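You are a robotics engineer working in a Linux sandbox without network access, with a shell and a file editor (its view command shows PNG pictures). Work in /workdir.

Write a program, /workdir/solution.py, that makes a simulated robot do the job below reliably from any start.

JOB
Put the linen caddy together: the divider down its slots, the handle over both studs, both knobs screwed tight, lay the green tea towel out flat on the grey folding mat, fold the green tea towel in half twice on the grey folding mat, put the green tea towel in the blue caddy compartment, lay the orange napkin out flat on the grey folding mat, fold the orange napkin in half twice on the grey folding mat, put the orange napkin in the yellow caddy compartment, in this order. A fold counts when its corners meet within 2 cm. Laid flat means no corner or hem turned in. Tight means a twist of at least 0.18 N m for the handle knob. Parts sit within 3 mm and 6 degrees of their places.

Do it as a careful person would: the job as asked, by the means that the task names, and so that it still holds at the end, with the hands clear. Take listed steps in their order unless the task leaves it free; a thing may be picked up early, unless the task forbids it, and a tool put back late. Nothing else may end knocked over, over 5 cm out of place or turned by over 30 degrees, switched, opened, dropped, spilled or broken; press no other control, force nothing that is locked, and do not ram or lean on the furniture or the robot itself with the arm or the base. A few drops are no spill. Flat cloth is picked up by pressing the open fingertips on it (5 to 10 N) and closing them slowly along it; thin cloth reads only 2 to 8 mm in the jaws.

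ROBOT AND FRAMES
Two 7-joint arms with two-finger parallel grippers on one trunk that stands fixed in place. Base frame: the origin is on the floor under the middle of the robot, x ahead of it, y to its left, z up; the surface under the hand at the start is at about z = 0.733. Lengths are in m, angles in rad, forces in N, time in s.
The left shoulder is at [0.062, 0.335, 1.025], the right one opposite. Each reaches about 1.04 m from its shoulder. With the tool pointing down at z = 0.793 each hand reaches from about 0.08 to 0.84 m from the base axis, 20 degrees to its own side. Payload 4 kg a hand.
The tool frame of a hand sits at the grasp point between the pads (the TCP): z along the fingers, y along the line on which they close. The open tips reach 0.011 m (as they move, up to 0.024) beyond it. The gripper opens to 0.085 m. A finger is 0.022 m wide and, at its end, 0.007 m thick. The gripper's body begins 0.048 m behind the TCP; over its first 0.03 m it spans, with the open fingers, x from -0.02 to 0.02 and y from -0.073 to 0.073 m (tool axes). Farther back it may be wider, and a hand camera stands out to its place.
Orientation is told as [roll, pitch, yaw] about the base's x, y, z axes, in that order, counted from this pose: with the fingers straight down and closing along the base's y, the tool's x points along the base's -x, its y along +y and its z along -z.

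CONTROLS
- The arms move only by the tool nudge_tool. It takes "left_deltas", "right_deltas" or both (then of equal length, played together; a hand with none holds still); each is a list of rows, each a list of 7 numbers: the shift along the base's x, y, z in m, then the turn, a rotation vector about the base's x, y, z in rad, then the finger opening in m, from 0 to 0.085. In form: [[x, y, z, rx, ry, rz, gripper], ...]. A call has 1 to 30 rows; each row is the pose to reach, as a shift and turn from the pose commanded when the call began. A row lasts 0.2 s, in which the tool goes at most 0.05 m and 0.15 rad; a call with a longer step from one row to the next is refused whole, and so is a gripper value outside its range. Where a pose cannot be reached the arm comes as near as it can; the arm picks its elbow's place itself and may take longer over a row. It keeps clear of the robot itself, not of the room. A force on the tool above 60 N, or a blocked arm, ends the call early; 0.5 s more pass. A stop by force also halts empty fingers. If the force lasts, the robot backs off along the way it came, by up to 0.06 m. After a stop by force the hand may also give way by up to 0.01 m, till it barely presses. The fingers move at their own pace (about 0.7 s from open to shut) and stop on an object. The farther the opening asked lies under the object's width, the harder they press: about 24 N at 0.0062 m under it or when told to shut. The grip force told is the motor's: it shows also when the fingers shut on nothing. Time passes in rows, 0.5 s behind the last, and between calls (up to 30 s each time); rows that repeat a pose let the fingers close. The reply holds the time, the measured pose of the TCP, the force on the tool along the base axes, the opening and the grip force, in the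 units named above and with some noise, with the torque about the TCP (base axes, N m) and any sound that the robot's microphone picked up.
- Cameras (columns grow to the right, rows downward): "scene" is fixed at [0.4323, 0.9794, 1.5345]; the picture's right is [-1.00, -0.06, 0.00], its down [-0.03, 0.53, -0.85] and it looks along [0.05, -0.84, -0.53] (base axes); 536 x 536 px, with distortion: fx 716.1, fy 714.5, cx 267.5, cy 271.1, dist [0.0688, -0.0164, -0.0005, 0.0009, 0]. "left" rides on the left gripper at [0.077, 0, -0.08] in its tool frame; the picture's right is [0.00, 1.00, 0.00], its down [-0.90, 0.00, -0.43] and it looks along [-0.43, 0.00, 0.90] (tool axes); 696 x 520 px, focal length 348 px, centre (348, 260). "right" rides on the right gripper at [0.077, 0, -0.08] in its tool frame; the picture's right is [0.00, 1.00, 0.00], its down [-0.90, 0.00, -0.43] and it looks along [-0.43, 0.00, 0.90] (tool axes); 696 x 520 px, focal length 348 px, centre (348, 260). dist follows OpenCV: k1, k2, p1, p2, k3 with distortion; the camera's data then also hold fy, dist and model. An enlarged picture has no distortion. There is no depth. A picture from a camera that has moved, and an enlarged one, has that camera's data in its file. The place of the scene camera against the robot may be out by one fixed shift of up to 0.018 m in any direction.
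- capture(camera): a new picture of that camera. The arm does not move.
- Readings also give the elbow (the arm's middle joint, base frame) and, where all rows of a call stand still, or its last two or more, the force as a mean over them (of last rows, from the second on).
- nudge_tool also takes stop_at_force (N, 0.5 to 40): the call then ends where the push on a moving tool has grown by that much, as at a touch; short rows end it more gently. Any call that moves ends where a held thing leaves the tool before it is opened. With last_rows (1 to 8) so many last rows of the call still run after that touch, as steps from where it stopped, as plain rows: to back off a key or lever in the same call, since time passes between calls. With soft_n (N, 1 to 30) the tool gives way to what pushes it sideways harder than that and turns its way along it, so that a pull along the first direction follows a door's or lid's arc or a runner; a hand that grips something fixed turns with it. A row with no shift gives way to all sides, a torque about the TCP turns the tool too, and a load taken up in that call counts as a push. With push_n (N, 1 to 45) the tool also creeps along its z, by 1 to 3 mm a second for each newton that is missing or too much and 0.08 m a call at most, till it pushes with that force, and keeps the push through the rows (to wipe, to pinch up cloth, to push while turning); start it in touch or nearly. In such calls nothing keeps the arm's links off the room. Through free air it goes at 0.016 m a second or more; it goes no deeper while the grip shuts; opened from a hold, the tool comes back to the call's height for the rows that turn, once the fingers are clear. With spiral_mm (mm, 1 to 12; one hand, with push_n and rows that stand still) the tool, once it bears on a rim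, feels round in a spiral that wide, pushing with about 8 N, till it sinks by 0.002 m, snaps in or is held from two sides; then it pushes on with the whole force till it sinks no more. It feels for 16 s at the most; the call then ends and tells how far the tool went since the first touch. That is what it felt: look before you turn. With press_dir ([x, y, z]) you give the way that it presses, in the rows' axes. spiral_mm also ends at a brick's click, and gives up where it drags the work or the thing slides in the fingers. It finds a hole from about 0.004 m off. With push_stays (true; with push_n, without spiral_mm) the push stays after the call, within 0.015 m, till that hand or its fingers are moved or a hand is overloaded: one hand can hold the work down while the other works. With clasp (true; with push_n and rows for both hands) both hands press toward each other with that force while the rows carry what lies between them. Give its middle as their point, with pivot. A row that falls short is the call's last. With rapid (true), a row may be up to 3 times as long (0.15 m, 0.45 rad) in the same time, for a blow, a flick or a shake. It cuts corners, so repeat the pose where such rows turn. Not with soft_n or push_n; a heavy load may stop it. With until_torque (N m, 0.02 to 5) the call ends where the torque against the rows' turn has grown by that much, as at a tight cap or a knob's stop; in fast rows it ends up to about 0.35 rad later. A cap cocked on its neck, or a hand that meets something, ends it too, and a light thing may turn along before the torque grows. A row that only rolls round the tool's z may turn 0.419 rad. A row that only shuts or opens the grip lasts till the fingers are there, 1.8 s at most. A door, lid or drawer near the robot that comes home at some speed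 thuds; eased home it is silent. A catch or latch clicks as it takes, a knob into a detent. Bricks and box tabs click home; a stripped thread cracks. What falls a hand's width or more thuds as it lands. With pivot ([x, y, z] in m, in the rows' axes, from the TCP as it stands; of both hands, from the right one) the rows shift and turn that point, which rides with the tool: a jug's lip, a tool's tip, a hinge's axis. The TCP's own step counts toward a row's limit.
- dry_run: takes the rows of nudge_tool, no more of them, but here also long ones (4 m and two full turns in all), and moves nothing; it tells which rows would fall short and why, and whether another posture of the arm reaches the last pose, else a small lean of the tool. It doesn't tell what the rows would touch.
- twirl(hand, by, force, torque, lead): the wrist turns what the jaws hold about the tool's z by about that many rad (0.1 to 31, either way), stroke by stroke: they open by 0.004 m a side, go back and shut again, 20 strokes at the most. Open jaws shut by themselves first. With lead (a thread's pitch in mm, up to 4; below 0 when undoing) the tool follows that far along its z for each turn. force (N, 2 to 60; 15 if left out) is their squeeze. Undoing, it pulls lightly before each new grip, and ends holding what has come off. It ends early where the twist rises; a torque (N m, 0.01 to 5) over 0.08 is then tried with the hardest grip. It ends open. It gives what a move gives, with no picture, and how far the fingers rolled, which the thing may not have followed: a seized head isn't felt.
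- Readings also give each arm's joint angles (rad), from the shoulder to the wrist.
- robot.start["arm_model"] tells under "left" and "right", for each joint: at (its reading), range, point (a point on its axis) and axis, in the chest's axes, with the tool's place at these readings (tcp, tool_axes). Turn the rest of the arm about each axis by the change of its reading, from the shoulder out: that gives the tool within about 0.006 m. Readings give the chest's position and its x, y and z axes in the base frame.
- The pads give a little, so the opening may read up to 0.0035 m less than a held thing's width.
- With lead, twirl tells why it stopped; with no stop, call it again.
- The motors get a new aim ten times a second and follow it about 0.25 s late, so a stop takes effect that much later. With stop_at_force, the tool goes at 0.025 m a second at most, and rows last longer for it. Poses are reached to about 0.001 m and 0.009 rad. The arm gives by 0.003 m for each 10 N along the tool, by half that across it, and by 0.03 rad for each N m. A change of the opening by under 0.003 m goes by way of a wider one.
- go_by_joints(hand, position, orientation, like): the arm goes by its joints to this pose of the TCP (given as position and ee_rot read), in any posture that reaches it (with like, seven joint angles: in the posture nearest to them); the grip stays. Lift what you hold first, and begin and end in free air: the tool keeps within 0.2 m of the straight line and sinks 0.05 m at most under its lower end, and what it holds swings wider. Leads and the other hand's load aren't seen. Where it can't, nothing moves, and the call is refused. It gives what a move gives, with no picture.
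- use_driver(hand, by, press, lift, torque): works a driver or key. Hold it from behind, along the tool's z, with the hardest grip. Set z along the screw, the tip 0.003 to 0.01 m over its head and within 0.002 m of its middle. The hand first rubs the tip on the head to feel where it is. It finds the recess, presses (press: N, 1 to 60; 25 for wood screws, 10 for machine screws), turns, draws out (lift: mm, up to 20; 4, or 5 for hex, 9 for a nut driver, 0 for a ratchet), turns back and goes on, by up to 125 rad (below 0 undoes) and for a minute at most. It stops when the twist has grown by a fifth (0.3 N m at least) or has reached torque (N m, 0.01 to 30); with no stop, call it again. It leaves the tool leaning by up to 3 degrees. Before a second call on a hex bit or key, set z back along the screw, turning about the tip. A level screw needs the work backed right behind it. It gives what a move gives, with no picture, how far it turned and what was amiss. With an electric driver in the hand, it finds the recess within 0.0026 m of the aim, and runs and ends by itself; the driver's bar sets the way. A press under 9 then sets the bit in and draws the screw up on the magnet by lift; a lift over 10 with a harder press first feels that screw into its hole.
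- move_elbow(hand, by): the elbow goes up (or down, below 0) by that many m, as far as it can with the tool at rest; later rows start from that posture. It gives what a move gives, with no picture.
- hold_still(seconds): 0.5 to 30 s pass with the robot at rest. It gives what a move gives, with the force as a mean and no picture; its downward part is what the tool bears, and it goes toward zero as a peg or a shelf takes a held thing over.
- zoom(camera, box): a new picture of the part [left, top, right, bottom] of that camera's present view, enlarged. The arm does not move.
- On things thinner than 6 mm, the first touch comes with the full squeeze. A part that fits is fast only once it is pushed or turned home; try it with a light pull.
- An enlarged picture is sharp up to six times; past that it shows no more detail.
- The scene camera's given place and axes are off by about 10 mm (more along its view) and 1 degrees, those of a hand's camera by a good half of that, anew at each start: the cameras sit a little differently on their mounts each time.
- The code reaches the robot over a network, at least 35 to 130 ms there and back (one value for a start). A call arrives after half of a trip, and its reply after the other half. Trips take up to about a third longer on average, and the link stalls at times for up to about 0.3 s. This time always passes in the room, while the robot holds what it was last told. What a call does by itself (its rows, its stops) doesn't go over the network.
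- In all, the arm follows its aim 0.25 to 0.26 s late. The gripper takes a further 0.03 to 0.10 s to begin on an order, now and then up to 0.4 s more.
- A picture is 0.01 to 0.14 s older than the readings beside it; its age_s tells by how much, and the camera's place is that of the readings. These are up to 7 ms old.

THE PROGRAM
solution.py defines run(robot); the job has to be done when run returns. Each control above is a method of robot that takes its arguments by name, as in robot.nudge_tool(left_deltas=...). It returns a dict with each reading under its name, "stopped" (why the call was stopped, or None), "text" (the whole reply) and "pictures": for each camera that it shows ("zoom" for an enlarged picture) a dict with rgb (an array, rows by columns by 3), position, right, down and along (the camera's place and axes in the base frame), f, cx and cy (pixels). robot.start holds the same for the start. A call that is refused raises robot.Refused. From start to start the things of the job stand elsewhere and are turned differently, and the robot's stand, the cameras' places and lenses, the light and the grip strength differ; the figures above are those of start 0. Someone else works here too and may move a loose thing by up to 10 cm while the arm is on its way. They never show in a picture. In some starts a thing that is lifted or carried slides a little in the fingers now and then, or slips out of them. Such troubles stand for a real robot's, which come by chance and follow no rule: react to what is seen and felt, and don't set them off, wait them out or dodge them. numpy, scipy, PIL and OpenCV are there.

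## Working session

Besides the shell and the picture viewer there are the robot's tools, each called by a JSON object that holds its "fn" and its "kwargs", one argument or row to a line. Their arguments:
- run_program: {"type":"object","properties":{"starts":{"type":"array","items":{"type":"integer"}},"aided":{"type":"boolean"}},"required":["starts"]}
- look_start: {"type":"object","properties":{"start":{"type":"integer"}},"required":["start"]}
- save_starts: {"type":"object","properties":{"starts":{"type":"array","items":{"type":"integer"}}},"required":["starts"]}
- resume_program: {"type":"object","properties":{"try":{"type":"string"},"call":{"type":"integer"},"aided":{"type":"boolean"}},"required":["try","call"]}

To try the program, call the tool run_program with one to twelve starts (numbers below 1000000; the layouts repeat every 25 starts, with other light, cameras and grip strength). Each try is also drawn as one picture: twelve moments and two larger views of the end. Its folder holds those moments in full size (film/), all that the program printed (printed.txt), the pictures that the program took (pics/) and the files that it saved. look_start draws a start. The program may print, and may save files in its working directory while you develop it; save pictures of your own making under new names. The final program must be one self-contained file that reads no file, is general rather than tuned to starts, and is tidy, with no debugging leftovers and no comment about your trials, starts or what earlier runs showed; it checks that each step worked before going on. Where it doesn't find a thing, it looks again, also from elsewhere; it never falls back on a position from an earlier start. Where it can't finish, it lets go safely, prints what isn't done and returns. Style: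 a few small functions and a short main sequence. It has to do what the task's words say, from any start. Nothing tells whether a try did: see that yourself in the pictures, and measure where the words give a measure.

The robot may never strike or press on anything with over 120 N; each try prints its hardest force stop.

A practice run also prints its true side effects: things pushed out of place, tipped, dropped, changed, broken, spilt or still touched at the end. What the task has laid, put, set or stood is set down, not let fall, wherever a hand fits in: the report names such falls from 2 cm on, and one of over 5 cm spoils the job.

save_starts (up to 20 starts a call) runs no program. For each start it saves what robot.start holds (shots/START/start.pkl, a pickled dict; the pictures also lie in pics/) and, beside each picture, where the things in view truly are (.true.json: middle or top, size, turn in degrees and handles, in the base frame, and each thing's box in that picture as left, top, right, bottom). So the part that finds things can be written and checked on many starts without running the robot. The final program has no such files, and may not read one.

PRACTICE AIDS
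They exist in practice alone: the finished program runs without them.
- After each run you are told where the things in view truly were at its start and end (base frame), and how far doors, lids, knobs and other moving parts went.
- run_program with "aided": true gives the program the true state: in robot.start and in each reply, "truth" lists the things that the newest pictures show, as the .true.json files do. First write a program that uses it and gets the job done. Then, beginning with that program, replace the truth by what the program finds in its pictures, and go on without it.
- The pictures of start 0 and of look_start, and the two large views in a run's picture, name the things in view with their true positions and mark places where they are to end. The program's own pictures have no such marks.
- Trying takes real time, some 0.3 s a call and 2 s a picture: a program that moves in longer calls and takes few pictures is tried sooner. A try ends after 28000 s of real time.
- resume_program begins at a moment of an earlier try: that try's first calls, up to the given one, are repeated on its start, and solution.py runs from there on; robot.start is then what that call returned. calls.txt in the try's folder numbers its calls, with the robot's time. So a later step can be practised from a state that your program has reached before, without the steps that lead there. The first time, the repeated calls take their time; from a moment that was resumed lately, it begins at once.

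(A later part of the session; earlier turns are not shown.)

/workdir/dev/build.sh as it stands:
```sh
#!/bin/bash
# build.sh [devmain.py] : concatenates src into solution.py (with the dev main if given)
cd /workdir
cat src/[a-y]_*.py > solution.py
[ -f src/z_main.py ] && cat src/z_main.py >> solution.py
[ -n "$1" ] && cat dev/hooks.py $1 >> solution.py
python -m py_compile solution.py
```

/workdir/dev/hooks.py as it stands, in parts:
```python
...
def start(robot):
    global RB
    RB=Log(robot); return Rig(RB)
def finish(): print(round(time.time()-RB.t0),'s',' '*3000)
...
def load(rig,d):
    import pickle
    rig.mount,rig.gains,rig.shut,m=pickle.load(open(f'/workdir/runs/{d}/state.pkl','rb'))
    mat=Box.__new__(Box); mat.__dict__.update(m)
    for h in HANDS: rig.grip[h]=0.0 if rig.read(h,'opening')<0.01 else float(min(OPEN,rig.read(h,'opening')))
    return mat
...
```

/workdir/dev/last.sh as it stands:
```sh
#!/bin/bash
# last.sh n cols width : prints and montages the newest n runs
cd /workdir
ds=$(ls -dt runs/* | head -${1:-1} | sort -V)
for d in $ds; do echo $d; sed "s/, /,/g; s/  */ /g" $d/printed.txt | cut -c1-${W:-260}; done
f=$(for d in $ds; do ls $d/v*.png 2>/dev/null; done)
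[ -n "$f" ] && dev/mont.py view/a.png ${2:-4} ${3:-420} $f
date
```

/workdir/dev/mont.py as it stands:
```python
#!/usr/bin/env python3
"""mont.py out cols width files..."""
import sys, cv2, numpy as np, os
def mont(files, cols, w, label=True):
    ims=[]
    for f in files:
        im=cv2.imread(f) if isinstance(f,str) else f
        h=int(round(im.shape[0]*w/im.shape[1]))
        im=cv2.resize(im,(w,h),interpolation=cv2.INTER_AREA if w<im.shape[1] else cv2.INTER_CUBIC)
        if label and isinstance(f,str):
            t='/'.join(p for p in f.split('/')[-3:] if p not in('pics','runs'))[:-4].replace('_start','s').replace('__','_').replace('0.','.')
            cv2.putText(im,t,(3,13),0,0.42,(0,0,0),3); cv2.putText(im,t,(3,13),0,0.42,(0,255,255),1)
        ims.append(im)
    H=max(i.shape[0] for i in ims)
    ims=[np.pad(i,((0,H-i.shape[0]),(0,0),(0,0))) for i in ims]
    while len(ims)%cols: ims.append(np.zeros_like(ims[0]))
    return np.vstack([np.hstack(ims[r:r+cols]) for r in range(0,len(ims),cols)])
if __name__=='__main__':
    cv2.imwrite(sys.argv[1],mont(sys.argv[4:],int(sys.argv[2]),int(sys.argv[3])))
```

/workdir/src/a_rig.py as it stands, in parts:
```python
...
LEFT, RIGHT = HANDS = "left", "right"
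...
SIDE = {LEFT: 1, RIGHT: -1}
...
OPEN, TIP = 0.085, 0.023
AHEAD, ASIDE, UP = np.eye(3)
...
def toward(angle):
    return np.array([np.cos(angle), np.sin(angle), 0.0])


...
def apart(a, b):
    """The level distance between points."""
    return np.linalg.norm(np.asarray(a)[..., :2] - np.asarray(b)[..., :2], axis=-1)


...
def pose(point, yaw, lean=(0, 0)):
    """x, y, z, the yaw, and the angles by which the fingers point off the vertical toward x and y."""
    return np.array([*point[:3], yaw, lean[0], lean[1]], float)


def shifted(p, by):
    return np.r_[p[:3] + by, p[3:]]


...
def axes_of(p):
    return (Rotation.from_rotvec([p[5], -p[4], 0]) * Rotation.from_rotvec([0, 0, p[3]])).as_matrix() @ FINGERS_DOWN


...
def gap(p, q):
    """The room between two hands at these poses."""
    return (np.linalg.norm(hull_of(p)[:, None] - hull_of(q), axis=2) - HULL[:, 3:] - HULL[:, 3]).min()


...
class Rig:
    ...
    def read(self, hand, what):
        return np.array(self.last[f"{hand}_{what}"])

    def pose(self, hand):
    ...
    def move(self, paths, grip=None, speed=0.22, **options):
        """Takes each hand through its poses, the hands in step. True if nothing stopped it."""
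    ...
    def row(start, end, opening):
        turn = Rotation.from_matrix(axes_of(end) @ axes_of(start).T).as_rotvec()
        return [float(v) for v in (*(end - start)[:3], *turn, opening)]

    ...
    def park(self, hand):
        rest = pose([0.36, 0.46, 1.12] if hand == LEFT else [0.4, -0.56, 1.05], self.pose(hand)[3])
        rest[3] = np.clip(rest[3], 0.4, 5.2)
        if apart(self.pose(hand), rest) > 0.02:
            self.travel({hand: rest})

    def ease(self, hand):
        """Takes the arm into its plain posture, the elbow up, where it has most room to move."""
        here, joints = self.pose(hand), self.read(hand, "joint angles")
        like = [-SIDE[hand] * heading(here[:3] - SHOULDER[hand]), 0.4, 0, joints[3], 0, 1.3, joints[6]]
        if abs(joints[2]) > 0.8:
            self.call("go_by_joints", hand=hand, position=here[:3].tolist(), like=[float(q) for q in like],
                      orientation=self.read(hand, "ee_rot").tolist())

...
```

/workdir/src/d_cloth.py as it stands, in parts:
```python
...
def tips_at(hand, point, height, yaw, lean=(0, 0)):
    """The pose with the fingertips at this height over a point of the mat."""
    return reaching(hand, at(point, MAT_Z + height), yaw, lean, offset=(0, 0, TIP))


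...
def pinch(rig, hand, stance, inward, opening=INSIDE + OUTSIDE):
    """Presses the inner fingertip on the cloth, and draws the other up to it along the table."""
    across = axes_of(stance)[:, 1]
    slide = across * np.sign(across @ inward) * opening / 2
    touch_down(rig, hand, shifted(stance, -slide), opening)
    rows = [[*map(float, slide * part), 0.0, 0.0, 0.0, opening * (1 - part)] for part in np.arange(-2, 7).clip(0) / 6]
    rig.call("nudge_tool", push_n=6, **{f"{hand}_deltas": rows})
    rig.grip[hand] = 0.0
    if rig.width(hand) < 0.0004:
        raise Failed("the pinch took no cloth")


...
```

{"fn": "run_program", "kwargs": {
  "starts": [1,3,11,13],
  "aided": true
}}

```text
start 1: the program ran to its end; ended at 700 s after 374 calls; force stops 0; side effects: green towel on the floor; picture: runs/040_start1/film.png
truly, at the start (base frame, m): caddy divider middle [0.493, -0.099, 0.761], turned -91.0 degrees; caddy handle middle [0.757, -0.306, 0.741], turned -20.0 degrees; handle knob middle [0.566, -0.368, 0.744], turned -116.0 degrees; handle knob middle [0.688, -0.186, 0.744], turned 131.0 degrees; green tea towel middle [0.49, 0.169, 0.748], its own corners [[0.483, 0.249, 0.731], [0.438, 0.199, 0.742], [0.561, 0.04, 0.734], [0.613, 0.137, 0.731]], 28% lying open; grey folding mat top [0.65, -0.185, 0.733], turned -90.0 degrees; blue caddy compartment top [0.528, -0.545, 0.736], turned -90.0 degrees; orange napkin middle [0.811, 0.151, 0.746], its own corners [[0.842, 0.183, 0.731], [0.9, 0.12, 0.731], [0.824, 0.076, 0.731], [0.718, 0.268, 0.731]], 35% lying open; yellow caddy compartment top [0.771, -0.545, 0.736], turned -90.0 degrees; fountain tower middle [0.59, 0.378, 0.797], turned -90.0 degrees; linen caddy middle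 [0.64, -0.545, 0.805], turned -90.0 degrees; small tier middle [0.475, 0.393, 0.743], turned -90.0 degrees
truly, at the end (base frame, m): caddy divider middle [0.787, -0.541, 0.782], turned -92.0 degrees; caddy handle middle [0.786, -0.707, 0.738], turned 178.0 degrees; handle knob middle [0.713, -0.656, 0.883], turned -101.0 degrees; handle knob middle [0.749, -0.283, 0.744], turned 158.0 degrees; green tea towel middle [0.317, 0.247, 0.015], its own corners [[0.358, 0.197, 0.003], [0.287, 0.185, 0.014], [0.338, 0.388, 0.013], [0.377, 0.197, 0.001]], 25% lying open; grey folding mat top [0.65, -0.185, 0.733], turned -90.0 degrees; blue caddy compartment top [0.587, -0.533, 0.736], turned -93.0 degrees; orange napkin middle [0.811, 0.151, 0.746], its own corners [[0.842, 0.183, 0.731], [0.9, 0.12, 0.731], [0.824, 0.076, 0.731], [0.718, 0.268, 0.731]], 35% lying open; yellow caddy compartment top [0.829, -0.544, 0.736], turned -93.0 degrees; fountain crown middle [0.45, 0.498, 0.742], turned -90.0 degrees; small tier middle [0.475, 0.393, 0.743], turned -90.0 degrees; fountain tower middle [0.59, 0.378, 0.797], turned -90.0 degrees; tier spacer middle [0.44, 0.592, 0.738], turned -90.0 degrees; medium tier middle [0.575, 0.483, 0.743], turned -90.0 degrees; tier spacer middle [0.44, 0.672, 0.738], turned -90.0 degrees

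start 3: the program ran to its end; ended at 781 s after 393 calls; force stops 0; side effects: green towel is still touched; picture: runs/040_start3/film.png
truly, at the start (base frame, m): caddy divider middle [0.616, -0.199, 0.761], turned 92.0 degrees; caddy handle middle [0.417, -0.148, 0.741], turned -90.0 degrees; handle knob middle [0.462, -0.345, 0.744], turned -47.0 degrees; handle knob middle [0.624, -0.361, 0.744], turned -37.0 degrees; green tea towel middle [0.408, 0.165, 0.746], its own corners [[0.402, 0.256, 0.731], [0.363, 0.202, 0.735], [0.502, 0.066, 0.731], [0.533, 0.121, 0.732]], 28% lying open; grey folding mat top [0.55, -0.185, 0.733], turned -90.0 degrees; blue caddy compartment top [0.429, -0.545, 0.736], turned -90.0 degrees; orange napkin middle [0.716, 0.169, 0.75], its own corners [[0.747, 0.2, 0.73], [0.798, 0.142, 0.758], [0.791, 0.128, 0.751], [0.62, 0.226, 0.731]], 23% lying open; yellow caddy compartment top [0.672, -0.545, 0.736], turned -90.0 degrees; fountain tower middle [0.49, 0.378, 0.797], turned -90.0 degrees; fountain auger middle [0.585, 0.398, 0.819], turned -90.0 degrees; peg stand middle [0.585, 0.398, 0.741], turned -90.0 degrees; linen caddy middle [0.54, -0.545, 0.805], turned -90.0 degrees; small tier middle [0.375, 0.393, 0.743], turned -90.0 degrees; medium tier middle [0.475, 0.483, 0.743], turned -90.0 degrees
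truly, at the end (base frame, m): caddy divider middle [0.653, -0.484, 0.743], turned 11.0 degrees; caddy handle middle [0.68, -0.705, 0.738], turned 180.0 degrees; handle knob middle [0.56, -0.658, 0.883], turned -46.0 degrees; handle knob middle [0.559, -0.424, 0.883], turned -41.0 degrees; green tea towel middle [0.453, -0.118, 0.736], its own corners [[0.37, -0.26, 0.734], [0.387, 0.031, 0.743], [0.353, 0.022, 0.753], [0.328, -0.247, 0.739]], 51% lying open; grey folding mat top [0.55, -0.185, 0.733], turned -90.0 degrees; blue caddy compartment top [0.428, -0.542, 0.736], turned -90.0 degrees; orange napkin middle [0.716, 0.169, 0.75], its own corners [[0.747, 0.2, 0.73], [0.798, 0.142, 0.758], [0.791, 0.128, 0.751], [0.62, 0.226, 0.731]], 23% lying open; yellow caddy compartment top [0.671, -0.541, 0.736], turned -90.0 degrees; fountain tower middle [0.49, 0.378, 0.797], turned -90.0 degrees; small tier middle [0.375, 0.393, 0.743], turned -90.0 degrees; fountain crown middle [0.35, 0.498, 0.742], turned -90.0 degrees

start 11: the program ran to its end; ended at 428 s after 188 calls; force stops 0; side effects: green towel is still touched; picture: runs/040_start11/film.png
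truly, at the start (base frame, m): caddy divider middle [0.327, -0.205, 0.761], turned 87.0 degrees; caddy handle middle [0.584, -0.222, 0.741], turned 6.0 degrees; handle knob middle [0.362, -0.456, 0.744], turned 138.0 degrees; handle knob middle [0.505, -0.376, 0.744], turned 36.0 degrees; green tea towel middle [0.294, 0.027, 0.747], its own corners [[0.287, 0.116, 0.731], [0.251, 0.057, 0.733], [0.389, -0.057, 0.734], [0.313, 0.005, 0.781]], 26% lying open; grey folding mat top [0.5, -0.285, 0.733], turned -90.0 degrees; blue caddy compartment top [0.378, -0.645, 0.736], turned -90.0 degrees; orange napkin middle [0.58, 0.085, 0.746], its own corners [[0.623, 0.095, 0.732], [0.668, 0.046, 0.734], [0.582, -0.029, 0.731], [0.518, 0.2, 0.732]], 31% lying open; yellow caddy compartment top [0.621, -0.645, 0.736], turned -90.0 degrees; linen caddy middle [0.49, -0.645, 0.805], turned -90.0 degrees; fountain tower middle [0.44, 0.278, 0.797], turned -90.0 degrees; fountain auger middle [0.535, 0.297, 0.819], turned -90.0 degrees; small tier middle [0.325, 0.293, 0.743], turned -90.0 degrees
truly, at the end (base frame, m): caddy divider middle [0.512, -0.647, 0.764], turned 89.0 degrees; caddy handle middle [0.511, -0.648, 0.858], turned 89.0 degrees; handle knob middle [0.51, -0.765, 0.883], turned 136.0 degrees; handle knob middle [0.513, -0.531, 0.883], turned 36.0 degrees; green tea towel middle [0.351, -0.214, 0.736], its own corners [[0.252, -0.074, 0.743], [0.264, -0.359, 0.736], [0.25, -0.359, 0.735], [0.252, -0.064, 0.736]], 49% lying open; grey folding mat top [0.5, -0.285, 0.733], turned -90.0 degrees; blue caddy compartment top [0.38, -0.646, 0.736], turned -91.0 degrees; orange napkin middle [0.58, 0.085, 0.746], its own corners [[0.623, 0.095, 0.733], [0.668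, 0.046, 0.733], [0.582, -0.029, 0.731], [0.518, 0.2, 0.732]], 31% lying open; yellow caddy compartment top [0.623, -0.649, 0.736], turned -91.0 degrees; fountain tower middle [0.44, 0.278, 0.797], turned -90.0 degrees; small tier middle [0.325, 0.293, 0.743], turned -90.0 degrees; fountain auger middle [0.535, 0.297, 0.819], turned -90.0 degrees; peg stand middle [0.535, 0.297, 0.741], turned -90.0 degrees; fountain crown middle [0.3, 0.398, 0.742], turned -90.0 degrees; medium tier middle [0.425, 0.383, 0.743], turned -90.0 degrees

start 13: the program ran to its end; ended at 1088 s after 488 calls; force stops 0; side effects: none; picture: runs/040_start13/film.png
truly, at the start (base frame, m): caddy divider middle [0.807, -0.251, 0.761], turned 108.0 degrees; caddy handle middle [0.673, -0.198, 0.741], turned -82.0 degrees; handle knob middle [0.495, -0.312, 0.744], turned 7.0 degrees; handle knob middle [0.539, -0.108, 0.744], turned -45.0 degrees; green tea towel middle [0.46, 0.109, 0.749], its own corners [[0.414, 0.198, 0.731], [0.39, 0.12, 0.735], [0.566, 0.042, 0.734], [0.525, 0.144, 0.746]], 26% lying open; grey folding mat top [0.6, -0.185, 0.733], turned -90.0 degrees; blue caddy compartment top [0.479, -0.545, 0.736], turned -90.0 degrees; orange napkin middle [0.727, 0.17, 0.747], its own corners [[0.776, 0.181, 0.731], [0.76, 0.088, 0.766], [0.756, 0.096, 0.74], [0.664, 0.256, 0.731]], 25% lying open; yellow caddy compartment top [0.722, -0.545, 0.736], turned -90.0 degrees; fountain tower middle [0.54, 0.378, 0.797], turned -90.0 degrees; fountain auger middle [0.635, 0.398, 0.819], turned -90.0 degrees; linen caddy middle [0.59, -0.545, 0.805], turned -90.0 degrees; small tier middle [0.425, 0.393, 0.743], turned -90.0 degrees; peg stand middle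 [0.635, 0.398, 0.741], turned -90.0 degrees
truly, at the end (base frame, m): caddy divider middle [0.619, -0.554, 0.764], turned 88.0 degrees; caddy handle middle [0.619, -0.555, 0.858], turned -93.0 degrees; handle knob middle [0.614, -0.671, 0.883], turned 7.0 degrees; handle knob middle [0.624, -0.437, 0.883], turned -47.0 degrees; green tea towel middle [0.591, -0.178, 0.736], its own corners [[0.642, 0.0, 0.74], [0.484, 0.002, 0.734], [0.451, -0.347, 0.734], [0.668, -0.333, 0.735]], 81% lying open; grey folding mat top [0.6, -0.185, 0.733], turned -90.0 degrees; blue caddy compartment top [0.488, -0.548, 0.736], turned -92.0 degrees; orange napkin middle [0.727, 0.17, 0.747], its own corners [[0.776, 0.181, 0.731], [0.76, 0.088, 0.766], [0.756, 0.096, 0.74], [0.664, 0.256, 0.731]], 25% lying open; yellow caddy compartment top [0.73, -0.559, 0.736], turned -92.0 degrees; linen caddy middle [0.599, -0.553, 0.805], turned -92.0 degrees; fountain auger middle [0.635, 0.398, 0.819], turned -90.0 degrees; fountain tower middle [0.54, 0.378, 0.797], turned -90.0 degrees; peg stand middle [0.635, 0.398, 0.741], turned -90.0 degrees
```

```bash
cd /workdir && W=1200 dev/last.sh 4 10 200
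```

```text
runs/040_start1
caddy divider the divider did not go into its place
caddy handle the handle did not go into its place
[239 t=382.7] assembled
|0@241 o28 r1.0 Trying again: a move was cut short (stopped in row 17 (right hand): the held thing left the tool; the commanded pose is now the measured one).
|1@253 o41 r1.6 |2@263 o34 r2.4 l1.7 t36 |3@282 o42 r2.3 l2.9 t35 |4@300 o58 r3.2 l2.1 t37 |5@318 o88 r-0.1 Trying again: the pinch took no cloth.
|6@326 o87 r-0.1 Trying again: the pinch took no cloth.
|7@334 o88 r-0.1 Trying again: the pinch took no cloth.
|8@342 o88 r-0.1 Trying again: the pinch took no cloth.
|9@350 o88 r29.5 l2.1 Trying again: the cloth does not come taut between the hands.
Traceback (most recent call last):
 File "solution.py",line 843,in lay_flat
 shape = find_cloth(rig,mat,cloth,near)
 File "solution.py",line 992,in find_cloth
 s=_find(rig,mat,cloth,near)
 File "solution.py",line 669,in find_cloth
 raise Failed(f"the {cloth.name} is nowhere to be seen")
<run_path>.Failed: the green tea towel is nowhere to be seen
516 s 
runs/040_start3
caddy divider a move was cut short (stopped in row 1 (right hand): the held thing left the tool; the commanded pose is now the measured one)
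caddy handle the handle did not go into its place
[171 t=262.4] assembled
|0@175 o28 r2.0 |1@185 o42 r2.4 l1.8 t33 |2@203 o97 |3@211 o97 r2.3 l1.5 t38 |4@229 o97 |5@237 o97 r1.6 l1.9 t24 |6@255 o99 |7@265 o99 |8@275 o100 r1.5 l1.9 t26 |9@294 o98 r1.5 l2.3 t24 |10@312 o99 |11@322 o100 |12@332 o100 r2.5 l1.6 t25 |13@351 o100 |14@359 o100 FLAT
r2.3 l1.7 |15@373 o48_m33,29 |16@387 o53_m34,44 r2.5 l42.3 Traceback (most recent call last):
 File "solution.py",line 940,in pinch
 try: return _pinch(rig,hand,*a,**k)
 ~~~~~~^^^^^^^^^^^^^^^^^
 File "solution.py",line 731,in pinch
 touch_down(rig,hand,shifted(stance,-slide),opening)
 ~~~~~~~~~~^^^^^^^^^^^^^^^^^^^^^^^^^^^^^^^^^^^^^^^^^^^^^
 File "solution.py",line 724,in touch_down
 raise Failed("the arm does not get to the cloth")
<run_path>.Failed: the arm does not get to the cloth
614 s 
runs/040_start11
[94 t=196.9] assembled
|0@98 o26 r2.2 |1@108 o37 r5.5 l1.7 t26 |2@126 o71 r1.9 l1.5 t26 |3@144 o99 |4@152 o99 FLAT
r1.6 l1.8 |5@166 o51_m33,14 |6@182 o51_m13,13 r3.4 l42.4 Traceback (most recent call last):
 File "solution.py",line 940,in pinch
 try: return _pinch(rig,hand,*a,**k)
 ~~~~~~^^^^^^^^^^^^^^^^^
 File "solution.py",line 731,in pinch
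 touch_down(rig,hand,shifted(stance,-slide),opening)
 ~~~~~~~~~~^^^^^^^^^^^^^^^^^^^^^^^^^^^^^^^^^^^^^^^^^^^^^
 File "solution.py",line 724,in touch_down
 raise Failed("the arm does not get to the cloth")
<run_path>.Failed: the arm does not get to the cloth
338 s 
runs/040_start13
[97 t=188.8] assembled
|0@99 o26 r3.0 |1@109 o41 r2.5 l2.9 t32 |2@127 o58 r2.3 l1.5 t39 |3@147 o91 Trying again: the cloth lies where the hands cannot get at it.
|4@151 o91 Trying again: the cloth lies where the hands cannot get at it.
|5@155 o91 r3.6 l1.5 t27 |6@173 o84 r3.0 l6.6 Trying again: a move was cut short (stopped in row 4 (left hand): the held thing left the tool; the commanded pose is now the measured one).
|7@187 o83 r2.8 l1.7 t37 |8@205 o88 r2.4 l1.5 t38 |9@223 o88 r2.3 l1.7 t36 |10@241 o87 r2.8 l42.2 Trying again: the arm does not get to the cloth.
|11@252 o87 r3.4 l41.8 Trying again: the arm does not get to the cloth.
|12@263 o86 r2.2 l42.1 Trying again: the arm does not get to the cloth.
|13@275 o86 r2.4 l2.1 t35 |14@293 o86 r3.0 l2.4 t35 |15@311 o87 r2.1 l2.5 t36 |16@329 o88 r3.2 l2.7 t37 |17@347 o87 r1.9 l2.0 t36 |18@365 o83 r5.8 l1.8 t36 |19@383 o82 r2.1 l2.2 t35 |20@401 o87 r3.0 l2.3 t36 |21@419 o87 r2.0 l2.5 t35 |22@437 o86 r3.2 l1.8 t36 |23@455 o83 r2.4 l2.4 t36 |24@473 o86 r2.9 l2.4 t36 Traceback (most recent call last):
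 File "solution.py",line 1002,in run
 shape=lay_flat(rig,mat,cloth); print('FLAT')
 File "solution.py",line 860,in lay_flat
 raise Failed(f"the {cloth.name} does not come to lie flat")
<run_path>.Failed: the green tea towel does not come to lie flat
1096 s 
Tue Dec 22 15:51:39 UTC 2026
```

```bash
cd /workdir && dev/mont.py view/a.png 9 220 runs/040_start1/v0[2-5]*.png runs/040_start3/v0[1-9]*.png runs/040_start3/v1[02-6]*.png runs/040_start11/v0[1-6]*.png runs/040_start13/v0[1236789]*.png runs/040_start13/v1[048]*.png runs/040_start13/v24*; c() { cut -c1-${1:-420} | sed 's/hand out of reach,approached as far as the arm can/OOR/; s/(1 is at the shoulder)//g; s/nudge_tool//; s/M\[[^]]*\]//g'; }; tail -3 runs/040_start3/log.txt | c; tail -3 runs/040_start11/log.txt | c; grep "^319 \|^32[0-1] \|^35[3-4] " runs/040_start1/log.txt | c; grep "^24[67] " runs/040_start13/log.txt | c; grep go_by runs/040*/log.txt | c 250
```

```text
391 t=772.4 (3.5s)  {'push_n': 6,'right_deltas': 9} | R p[0.5374,-0.0013,0.759] r[0.051,-0.101,2.318] F[0.7,1.4,6.6]  o0.0025 g42.7 q7=-0.859
392 t=778.0 (7.8s)  {'left_deltas': 26} | L p[0.3488,0.0981,0.9431] r[-0.06,0.152,-3.025] F[0.0,1.2,0.4]  o0.0423 g0.0 q7=-1.134 {'left OOR': 'row 20 (row 20: the arm would meet the other arm; short by 0.016 m and 0.105 rad)'}
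393 t=781.2 (4.3s)  {'left_deltas': 10} | L p[0.3491,0.0886,0.9261] r[-0.052,0.164,-2.96] F[0.9,0.2,0.1]  o0.0423 g0.1 q7=-1.784 {'left OOR': 'row 2 (row 2: the arm would meet the other arm; short by 0.02 m and 0.07 rad)'}
186 t=423.3 (3.5s)  {'push_n': 6,'right_deltas': 9} | R p[0.4287,-0.0925,0.7587] r[0.045,-0.007,2.393] F[-0.3,0.5,5.6]  o0.0034 g29.7 q7=-0.817
187 t=427.4 (5.9s)  {'left_deltas': 16} | L p[0.2689,0.0351,0.9531] r[-0.026,-0.154,0.731] F[0.4,0.2,0.4]  o0.0425 g0.0 q7=1.33 {'left OOR': 'row 11 (row 11: the arm would meet the other arm; short by 0.016 m and 0.017 rad)'}
188 t=428.2 (1.6s)  {'left_deltas': 12} | L p[0.2695,0.0346,0.9518] r[-0.025,-0.155,0.731] F[-0.3,-0.3,-0.6]  o0.0425 g0.1 q7=1.33 {'left OOR': 'row 1 (row 1: the arm would meet the other arm; short by 0.017 m and 0.0 rad)'}
319 t=579.4 (1.7s)  {'right_deltas': 21} | R p[0.5299,-0.4062,0.8139] r[0.051,0.0,-0.531] F[-0.2,-0.7,-0.6]  o0.0423 g0.1 q7=2.468
320 t=580.6 (0.5s)  {'right_deltas': 3} | R p[0.53,-0.4087,0.7924] r[0.014,0.002,-0.538] F[-16.3,-6.2,38.2]  o0.0456 g12.3 q7=2.423
321 t=581.3 (0.7s)  {'right_deltas': 2,'stop_at_force': 3} | R p[0.5307,-0.41,0.7918] r[0.015,-0.002,-0.541] F[-0.7,1.0,3.2]  o0.0432 g0.1 q7=2.417 STOP:stopped in row 1 (right hand): the force on the tool changed by as much as was asked; the commanded pose now lies on the row's line,as far along as the tool got {'stopped in row 1 (right hand)': "the force on the tool changed by as much as 
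353 t=651.2 (0.5s)  {'right_deltas': 1,'stop_at_force': 3} | R p[0.5367,-0.4115,0.7768] r[0.047,-0.008,-0.499] F[0.2,0.9,4.1]  o0.0449 g0.0 q7=2.457 STOP:stopped in row 1 (right hand): the force on the tool changed by as much as was asked; the commanded pose now lies on the row's line,as far along as the tool got {'stopped in row 1 (right hand)': "the force on the tool changed by as much as
354 t=653.5 (1.1s)  {'push_n': 6,'right_deltas': 9} | R p[0.5464,-0.3931,0.7745] r[0.042,-0.011,-0.502] F[0.3,0.1,-0.1]  o0.0296 g28.1 q7=2.414
246 t=538.0 (8.3s)  {'left_deltas': 22} | L p[0.4268,-0.3337,0.9034] r[-0.033,0.325,2.505] F[-0.4,-0.3,-0.5]  o0.0425 g0.0 q7=-0.426 {'left OOR': 'row 20 (row 20: the arm would meet the other arm; short by 0.03 m and 0.017 rad)'}
247 t=538.8 (1.2s)  {'left_deltas': 7} | L p[0.4265,-0.3334,0.9005] r[-0.033,0.325,2.505] F[-0.8,-0.8,0.1]  o0.0425 g0.0 q7=-0.426 {'left OOR': 'row 1 (row 1: the arm would meet the other arm; short by 0.016 m and 0.0 rad)'}
runs/040_start1/log.txt:2 t=5.0 (0.3s) go_by_joints {'hand': 'left','position': [0.359,0.46,1.121],'like': [-0.409,0.4,0.0,1.567,0.0,1.3,3.068],'orientation': [0.0,0.0,0.401]} | L p[0.359,0.4593,1.1215] r[0.002,-0.002,0.4] F[0.6,0.2,-0.3] M[0.02,0.0,
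runs/040_start1/log.txt:4 t=9.5 (1.0s) go_by_joints {'hand': 'right','position': [0.399,-0.56,1.049],'like': [-0.597,0.4,0.0,1.536,0.0,1.3,2.382],'orientation': [0.003,0.004,-1.082]} | R p[0.3988,-0.5604,1.0498] r[0.002,0.005,-1.08] F[0.7,0.1,-0.3] M
runs/040_start11/log.txt:2 t=12.6 (2.7s) go_by_joints {'hand': 'left','position': [0.358,0.461,1.12],'like': [-0.415,0.4,0.0,1.621,0.0,1.3,3.049],'orientation': [-0.005,0.001,0.401]} | L p[0.3584,0.4619,1.1191] r[-0.009,0.002,0.403] F[0.1,0.2,1.3] M[
runs/040_start13/log.txt:2 t=4.1 (0.3s) go_by_joints {'hand': 'left','position': [0.36,0.461,1.12],'like': [-0.412,0.4,0.0,1.566,0.0,1.3,3.061],'orientation': [-0.002,0.0,0.4]} | L p[0.3601,0.4609,1.1197] r[0.0,0.0,0.398] F[-0.6,0.5,-0.4] M[-0.01,0.0
runs/040_start13/log.txt:4 t=10.8 (1.5s) go_by_joints {'hand': 'right','position': [0.4,-0.56,1.051],'like': [-0.594,0.4,0.0,1.52,0.0,1.3,2.068],'orientation': [-0.004,-0.002,-1.086]} | R p[0.4015,-0.5591,1.0512] r[-0.002,-0.003,-1.082] F[0.1,0.4,-0.
runs/040_start3/log.txt:2 t=4.0 (0.3s) go_by_joints {'hand': 'left','position': [0.361,0.46,1.121],'like': [-0.409,0.4,0.0,1.566,0.0,1.3,3.06],'orientation': [-0.002,-0.003,0.398]} | L p[0.3609,0.4606,1.1206] r[0.0,-0.003,0.398] F[0.5,0.3,-0.3] M[-0.
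runs/040_start3/log.txt:4 t=13.6 (2.6s) go_by_joints {'hand': 'right','position': [0.401,-0.56,1.05],'like': [-0.593,0.4,0.0,1.576,0.0,1.3,2.0],'orientation': [0.0,0.004,-1.086]} | R p[0.401,-0.5603,1.0502] r[0.002,0.002,-1.084] F[-0.1,0.3,0.4] M[-0.
```

View /workdir/view/a.png

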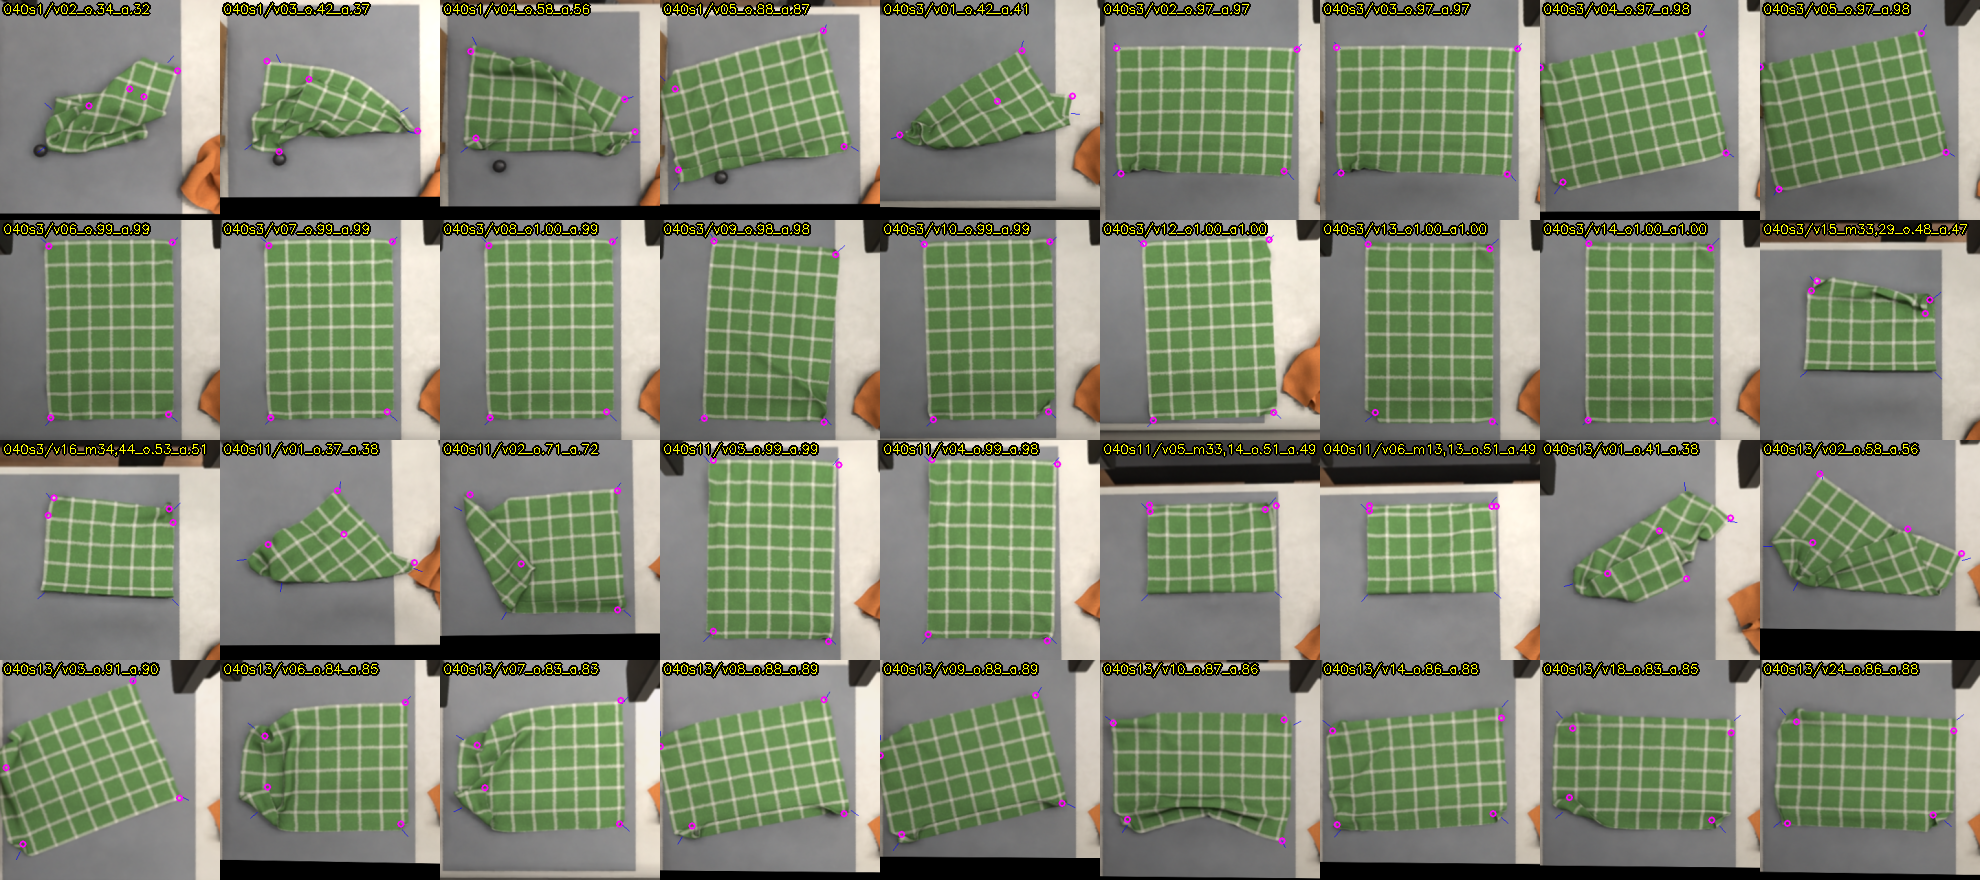

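```bash
cd /workdir && cat > dev/m_r.py <<'E'
def run(robot):
    rig=start(robot)
    try:
        for h in HANDS: rig.park(h); rig.ease(h)
        for x,y in ((0.34,-0.1),(0.34,-0.37),(0.41,0.0),(0.41,-0.37)):
          for lean,tau in ((0.15,-1),(0.35,-1),(0.55,-1),(0.785,0),(0.35,1),(0.55,1)):
            def P(d): return {h:tips_at(h,[x+d*(h==RIGHT),y],0.075,(0 if h==LEFT else np.pi)-SIDE[h]*tau*np.pi/4,toward((0 if h==LEFT else np.pi)-SIDE[h]*tau*np.pi/4)*lean) for h in HANDS}
            if (tau<0)!=(y>-0.2) and tau: continue
            rig.move({h:shifted(p,0.03*UP) for h,p in P(0.3).items()},0.042); rig.move(P(0.3)); r0=[k for k in rig.last if 'reach' in k]
            rig.move(P(0.08),speed=0.1)
            T={h:rig.pose(h)[:3]+axes_of(rig.pose(h))[:,2]*TIP for h in HANDS}
            print(x,y,lean,tau,'d %.3f gap %.3f'%(apart(*T.values()),gap(*map(rig.pose,HANDS))),T[LEFT].round(2),rig.read(LEFT,'elbow').round(2),rig.read(RIGHT,'elbow').round(2),len(r0),[v[14:50] for k,v in rig.last.items() if 'reach' in k])
        for h in HANDS: rig.park(h)
        t=time.time(); r=robot.dry_run(**{h+'_deltas':[rig.row(rig.pose(h),P(d)[h],0.04) for d in (0.3,0.02)] for h in HANDS}); print(time.time()-t,r)
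    except Exception: traceback.print_exc(file=sys.stdout,limit=-3)
    finish()
E
dev/build.sh dev/m_r.py
```

```text
(no output)
```

{"fn": "run_program", "kwargs": {
  "starts": [9],
  "aided": true
}}

```text
start 9: the program ran to its end; ended at 113 s after 49 calls; force stops 0; side effects: none; picture: runs/041_start9/film.png
truly, at the start (base frame, m): caddy divider middle [0.718, -0.275, 0.761], turned 72.0 degrees; caddy handle middle [0.589, -0.363, 0.741], turned -67.0 degrees; handle knob middle [0.374, -0.434, 0.744], turned -52.0 degrees; handle knob middle [0.489, -0.448, 0.744], turned -150.0 degrees; green tea towel middle [0.375, 0.083, 0.747], its own corners [[0.39, 0.169, 0.731], [0.328, 0.125, 0.741], [0.415, -0.046, 0.731], [0.496, 0.02, 0.731]], 27% lying open; grey folding mat top [0.55, -0.285, 0.733], turned -90.0 degrees; blue caddy compartment top [0.428, -0.645, 0.736], turned -90.0 degrees; orange napkin middle [0.705, 0.073, 0.749], its own corners [[0.728, 0.104, 0.731], [0.787, 0.076, 0.76], [0.766, 0.039, 0.745], [0.589, 0.104, 0.731]], 27% lying open; yellow caddy compartment top [0.671, -0.645, 0.736], turned -90.0 degrees; linen caddy middle [0.54, -0.645, 0.805], turned -90.0 degrees; fountain tower middle [0.49, 0.278, 0.797], turned -90.0 degrees; small tier middle [0.375, 0.293, 0.743], turned -90.0 degrees
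truly, at the end (base frame, m): caddy divider middle [0.718, -0.275, 0.761], turned 72.0 degrees; caddy handle middle [0.589, -0.363, 0.741], turned -67.0 degrees; handle knob middle [0.374, -0.434, 0.744], turned -52.0 degrees; handle knob middle [0.489, -0.448, 0.744], turned -150.0 degrees; green tea towel middle [0.375, 0.083, 0.747], its own corners [[0.39, 0.169, 0.731], [0.328, 0.125, 0.741], [0.415, -0.046, 0.731], [0.496, 0.02, 0.731]], 27% lying open; grey folding mat top [0.55, -0.285, 0.733], turned -90.0 degrees; blue caddy compartment top [0.428, -0.645, 0.736], turned -90.0 degrees; orange napkin middle [0.705, 0.073, 0.749], its own corners [[0.728, 0.104, 0.731], [0.787, 0.076, 0.76], [0.766, 0.039, 0.745], [0.589, 0.104, 0.731]], 27% lying open; yellow caddy compartment top [0.671, -0.645, 0.736], turned -90.0 degrees; linen caddy middle [0.54, -0.645, 0.805], turned -90.0 degrees; fountain crown middle [0.35, 0.398, 0.742], turned -90.0 degrees; fountain base middle [0.49, 0.533, 0.772], turned -90.0 degrees; fountain tower middle [0.49, 0.278, 0.797], turned -90.0 degrees; medium tier middle [0.475, 0.383, 0.743], turned -90.0 degrees; small tier middle [0.375, 0.293, 0.743], turned -90.0 degrees; fountain auger middle [0.585, 0.297, 0.819], turned -90.0 degrees
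```

```bash
cd /workdir && W=1200 dev/last.sh 1; python - <<'E'
import pickle,glob
for f in sorted(glob.glob('/workdir/runs/0[34]*/state.pkl')):
    m=pickle.load(open(f,'rb'))[3]; print(f[14:26],m['low'][:2].round(3),m['high'][:2].round(3))
E
```

```text
runs/041_start9
0.34 -0.1 0.15 -1 d 0.088 gap -0.032 [ 0.34 -0.1 0.81] [0.3 0.13 1.31] [ 0.31 -0.3 1.36] 0 []
0.34 -0.1 0.35 -1 d 0.081 gap 0.003 [ 0.34 -0.1 0.81] [0.27 0.08 1.29] [ 0.34 -0.34 1.34] 0 []
0.34 -0.1 0.55 -1 d 0.080 gap 0.028 [ 0.34 -0.1 0.81] [0.24 0.04 1.27] [ 0.37 -0.39 1.3 ] 0 []
0.34 -0.1 0.785 0 d 0.082 gap 0.080 [ 0.34 -0.1 0.81] [0.19 0.05 1.31] [ 0.45 -0.29 1.18] 0 []
0.34 -0.37 0.785 0 d 0.236 gap 0.222 [ 0.34 -0.25 0.82] [ 0.18 -0.01 1.25] [ 0.44 -0.19 1.13] 1 ['the arm would meet the other arm; sh']
0.34 -0.37 0.35 1 d 0.080 gap 0.003 [ 0.34 -0.37 0.81] [0.28 0.01 1.19] [ 0.33 -0.45 1.33] 1 []
0.34 -0.37 0.55 1 d 0.079 gap 0.027 [ 0.34 -0.37 0.81] [0.28 0.03 1.23] [ 0.38 -0.42 1.29] 1 []
0.41 0.0 0.15 -1 d 0.088 gap -0.033 [ 0.41 -0. 0.81] [0.32 0.21 1.33] [ 0.37 -0.25 1.3 ] 0 []
0.41 0.0 0.35 -1 d 0.082 gap 0.005 [0.41 0. 0.81] [0.3 0.16 1.32] [ 0.4 -0.29 1.27] 0 []
0.41 0.0 0.55 -1 d 0.078 gap 0.024 [ 0.41 -0. 0.81] [0.28 0.1 1.31] [ 0.42 -0.33 1.24] 0 []
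0.41 0.0 0.785 0 d 0.079 gap 0.075 [0.41 0. 0.81] [0.23 0.1 1.34] [ 0.46 -0.21 1.1 ] 0 []
0.41 -0.37 0.785 0 d 0.256 gap 0.242 [ 0.41 -0.28 0.83] [ 0.21 -0.01 1.23] [ 0.46 -0.38 1.16] 1 ['the arm would meet the other arm; sh']
0.41 -0.37 0.35 1 d 0.077 gap -0.002 [ 0.41 -0.37 0.81] [ 0.24 -0. 1.21] [ 0.37 -0.5 1.25] 2 []
0.41 -0.37 0.55 1 d 0.082 gap 0.030 [ 0.41 -0.37 0.81] [0.26 0.03 1.24] [ 0.41 -0.45 1.22] 0 []
0.2756495475769043 {'stopped': None,'text': 'left hand would fall short: row 1 (row 1: the arm would meet the other arm; short by 0.022 m and 0.035 rad; another posture of the arm reaches the last pose)','left hand would fall short': 'row 1 (row 1: the arm would meet the other arm; short by 0.022 m and 0.035 rad; another posture of the arm reaches the last pose)','truth': [{'name': 'caddy divider','centre': [0.718,-0.275,0.761],'size': [0.212,0.015,0.056],'yaw': 72.0,'tilt': 0,'foot_top_z': [0.733,0.789]},{'name': 'caddy handle','centre': [0.589,-0.363,0.741],'size': [0.264,0.026,0.016],'yaw': -67.0,'tilt': 0,'foot_top_z': [0.733,0.749]},{'name': 'handle knob','centre': [0.374,-0.434,0.744],'size': [0.03,0.03,0.023],'yaw': -52.0,'tilt': 0,'foot_top_z': [0.733,0.756]},{'name': 'handle knob','centre': [0.489,-0.448,0.744],'size': [0.03,0.03,0.023],'yaw': -150.0,'tilt': 0,'foot_top_z': [0.733,0.756]},{'name': 'green tea towel','centre': [0.375,0.083,0.747],'corners': [[0.295,0.075,0.731],[0.407,-0.065,0.745],[0.496,0.02,0.731],[0.404,0.21,0.732]],'top_z': 0.791,'own_corners': [[0.39,0.169,0.731],[0.328,0.125,0.741],[0.415,-0.046,0.731],[0.496,0.02,0.731]],'lies_open': 0.27},{'name': '
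44 s 
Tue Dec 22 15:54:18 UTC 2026
036_start11/ [ 0.222 -0.506] [ 0.728 -0.058]
036_start20/ [ 0.218 -0.456] [ 0.772 -0.01 ]
036_start3/s [ 0.268 -0.412] [0.832 0.04 ]
036_start6/s [ 0.368 -0.412] [0.936 0.044]
037_start11/ [ 0.22  -0.506] [ 0.728 -0.06 ]
037_start20/ [ 0.218 -0.456] [ 0.774 -0.01 ]
037_start3/s [ 0.268 -0.412] [0.832 0.04 ]
037_start6/s [ 0.368 -0.412] [0.936 0.044]
040_start1/s [ 0.374 -0.414] [0.938 0.038]
040_start11/ [ 0.22  -0.506] [ 0.73 -0.06]
040_start13/ [ 0.314 -0.402] [0.868 0.042]
040_start3/s [ 0.268 -0.412] [0.832 0.04 ]
```

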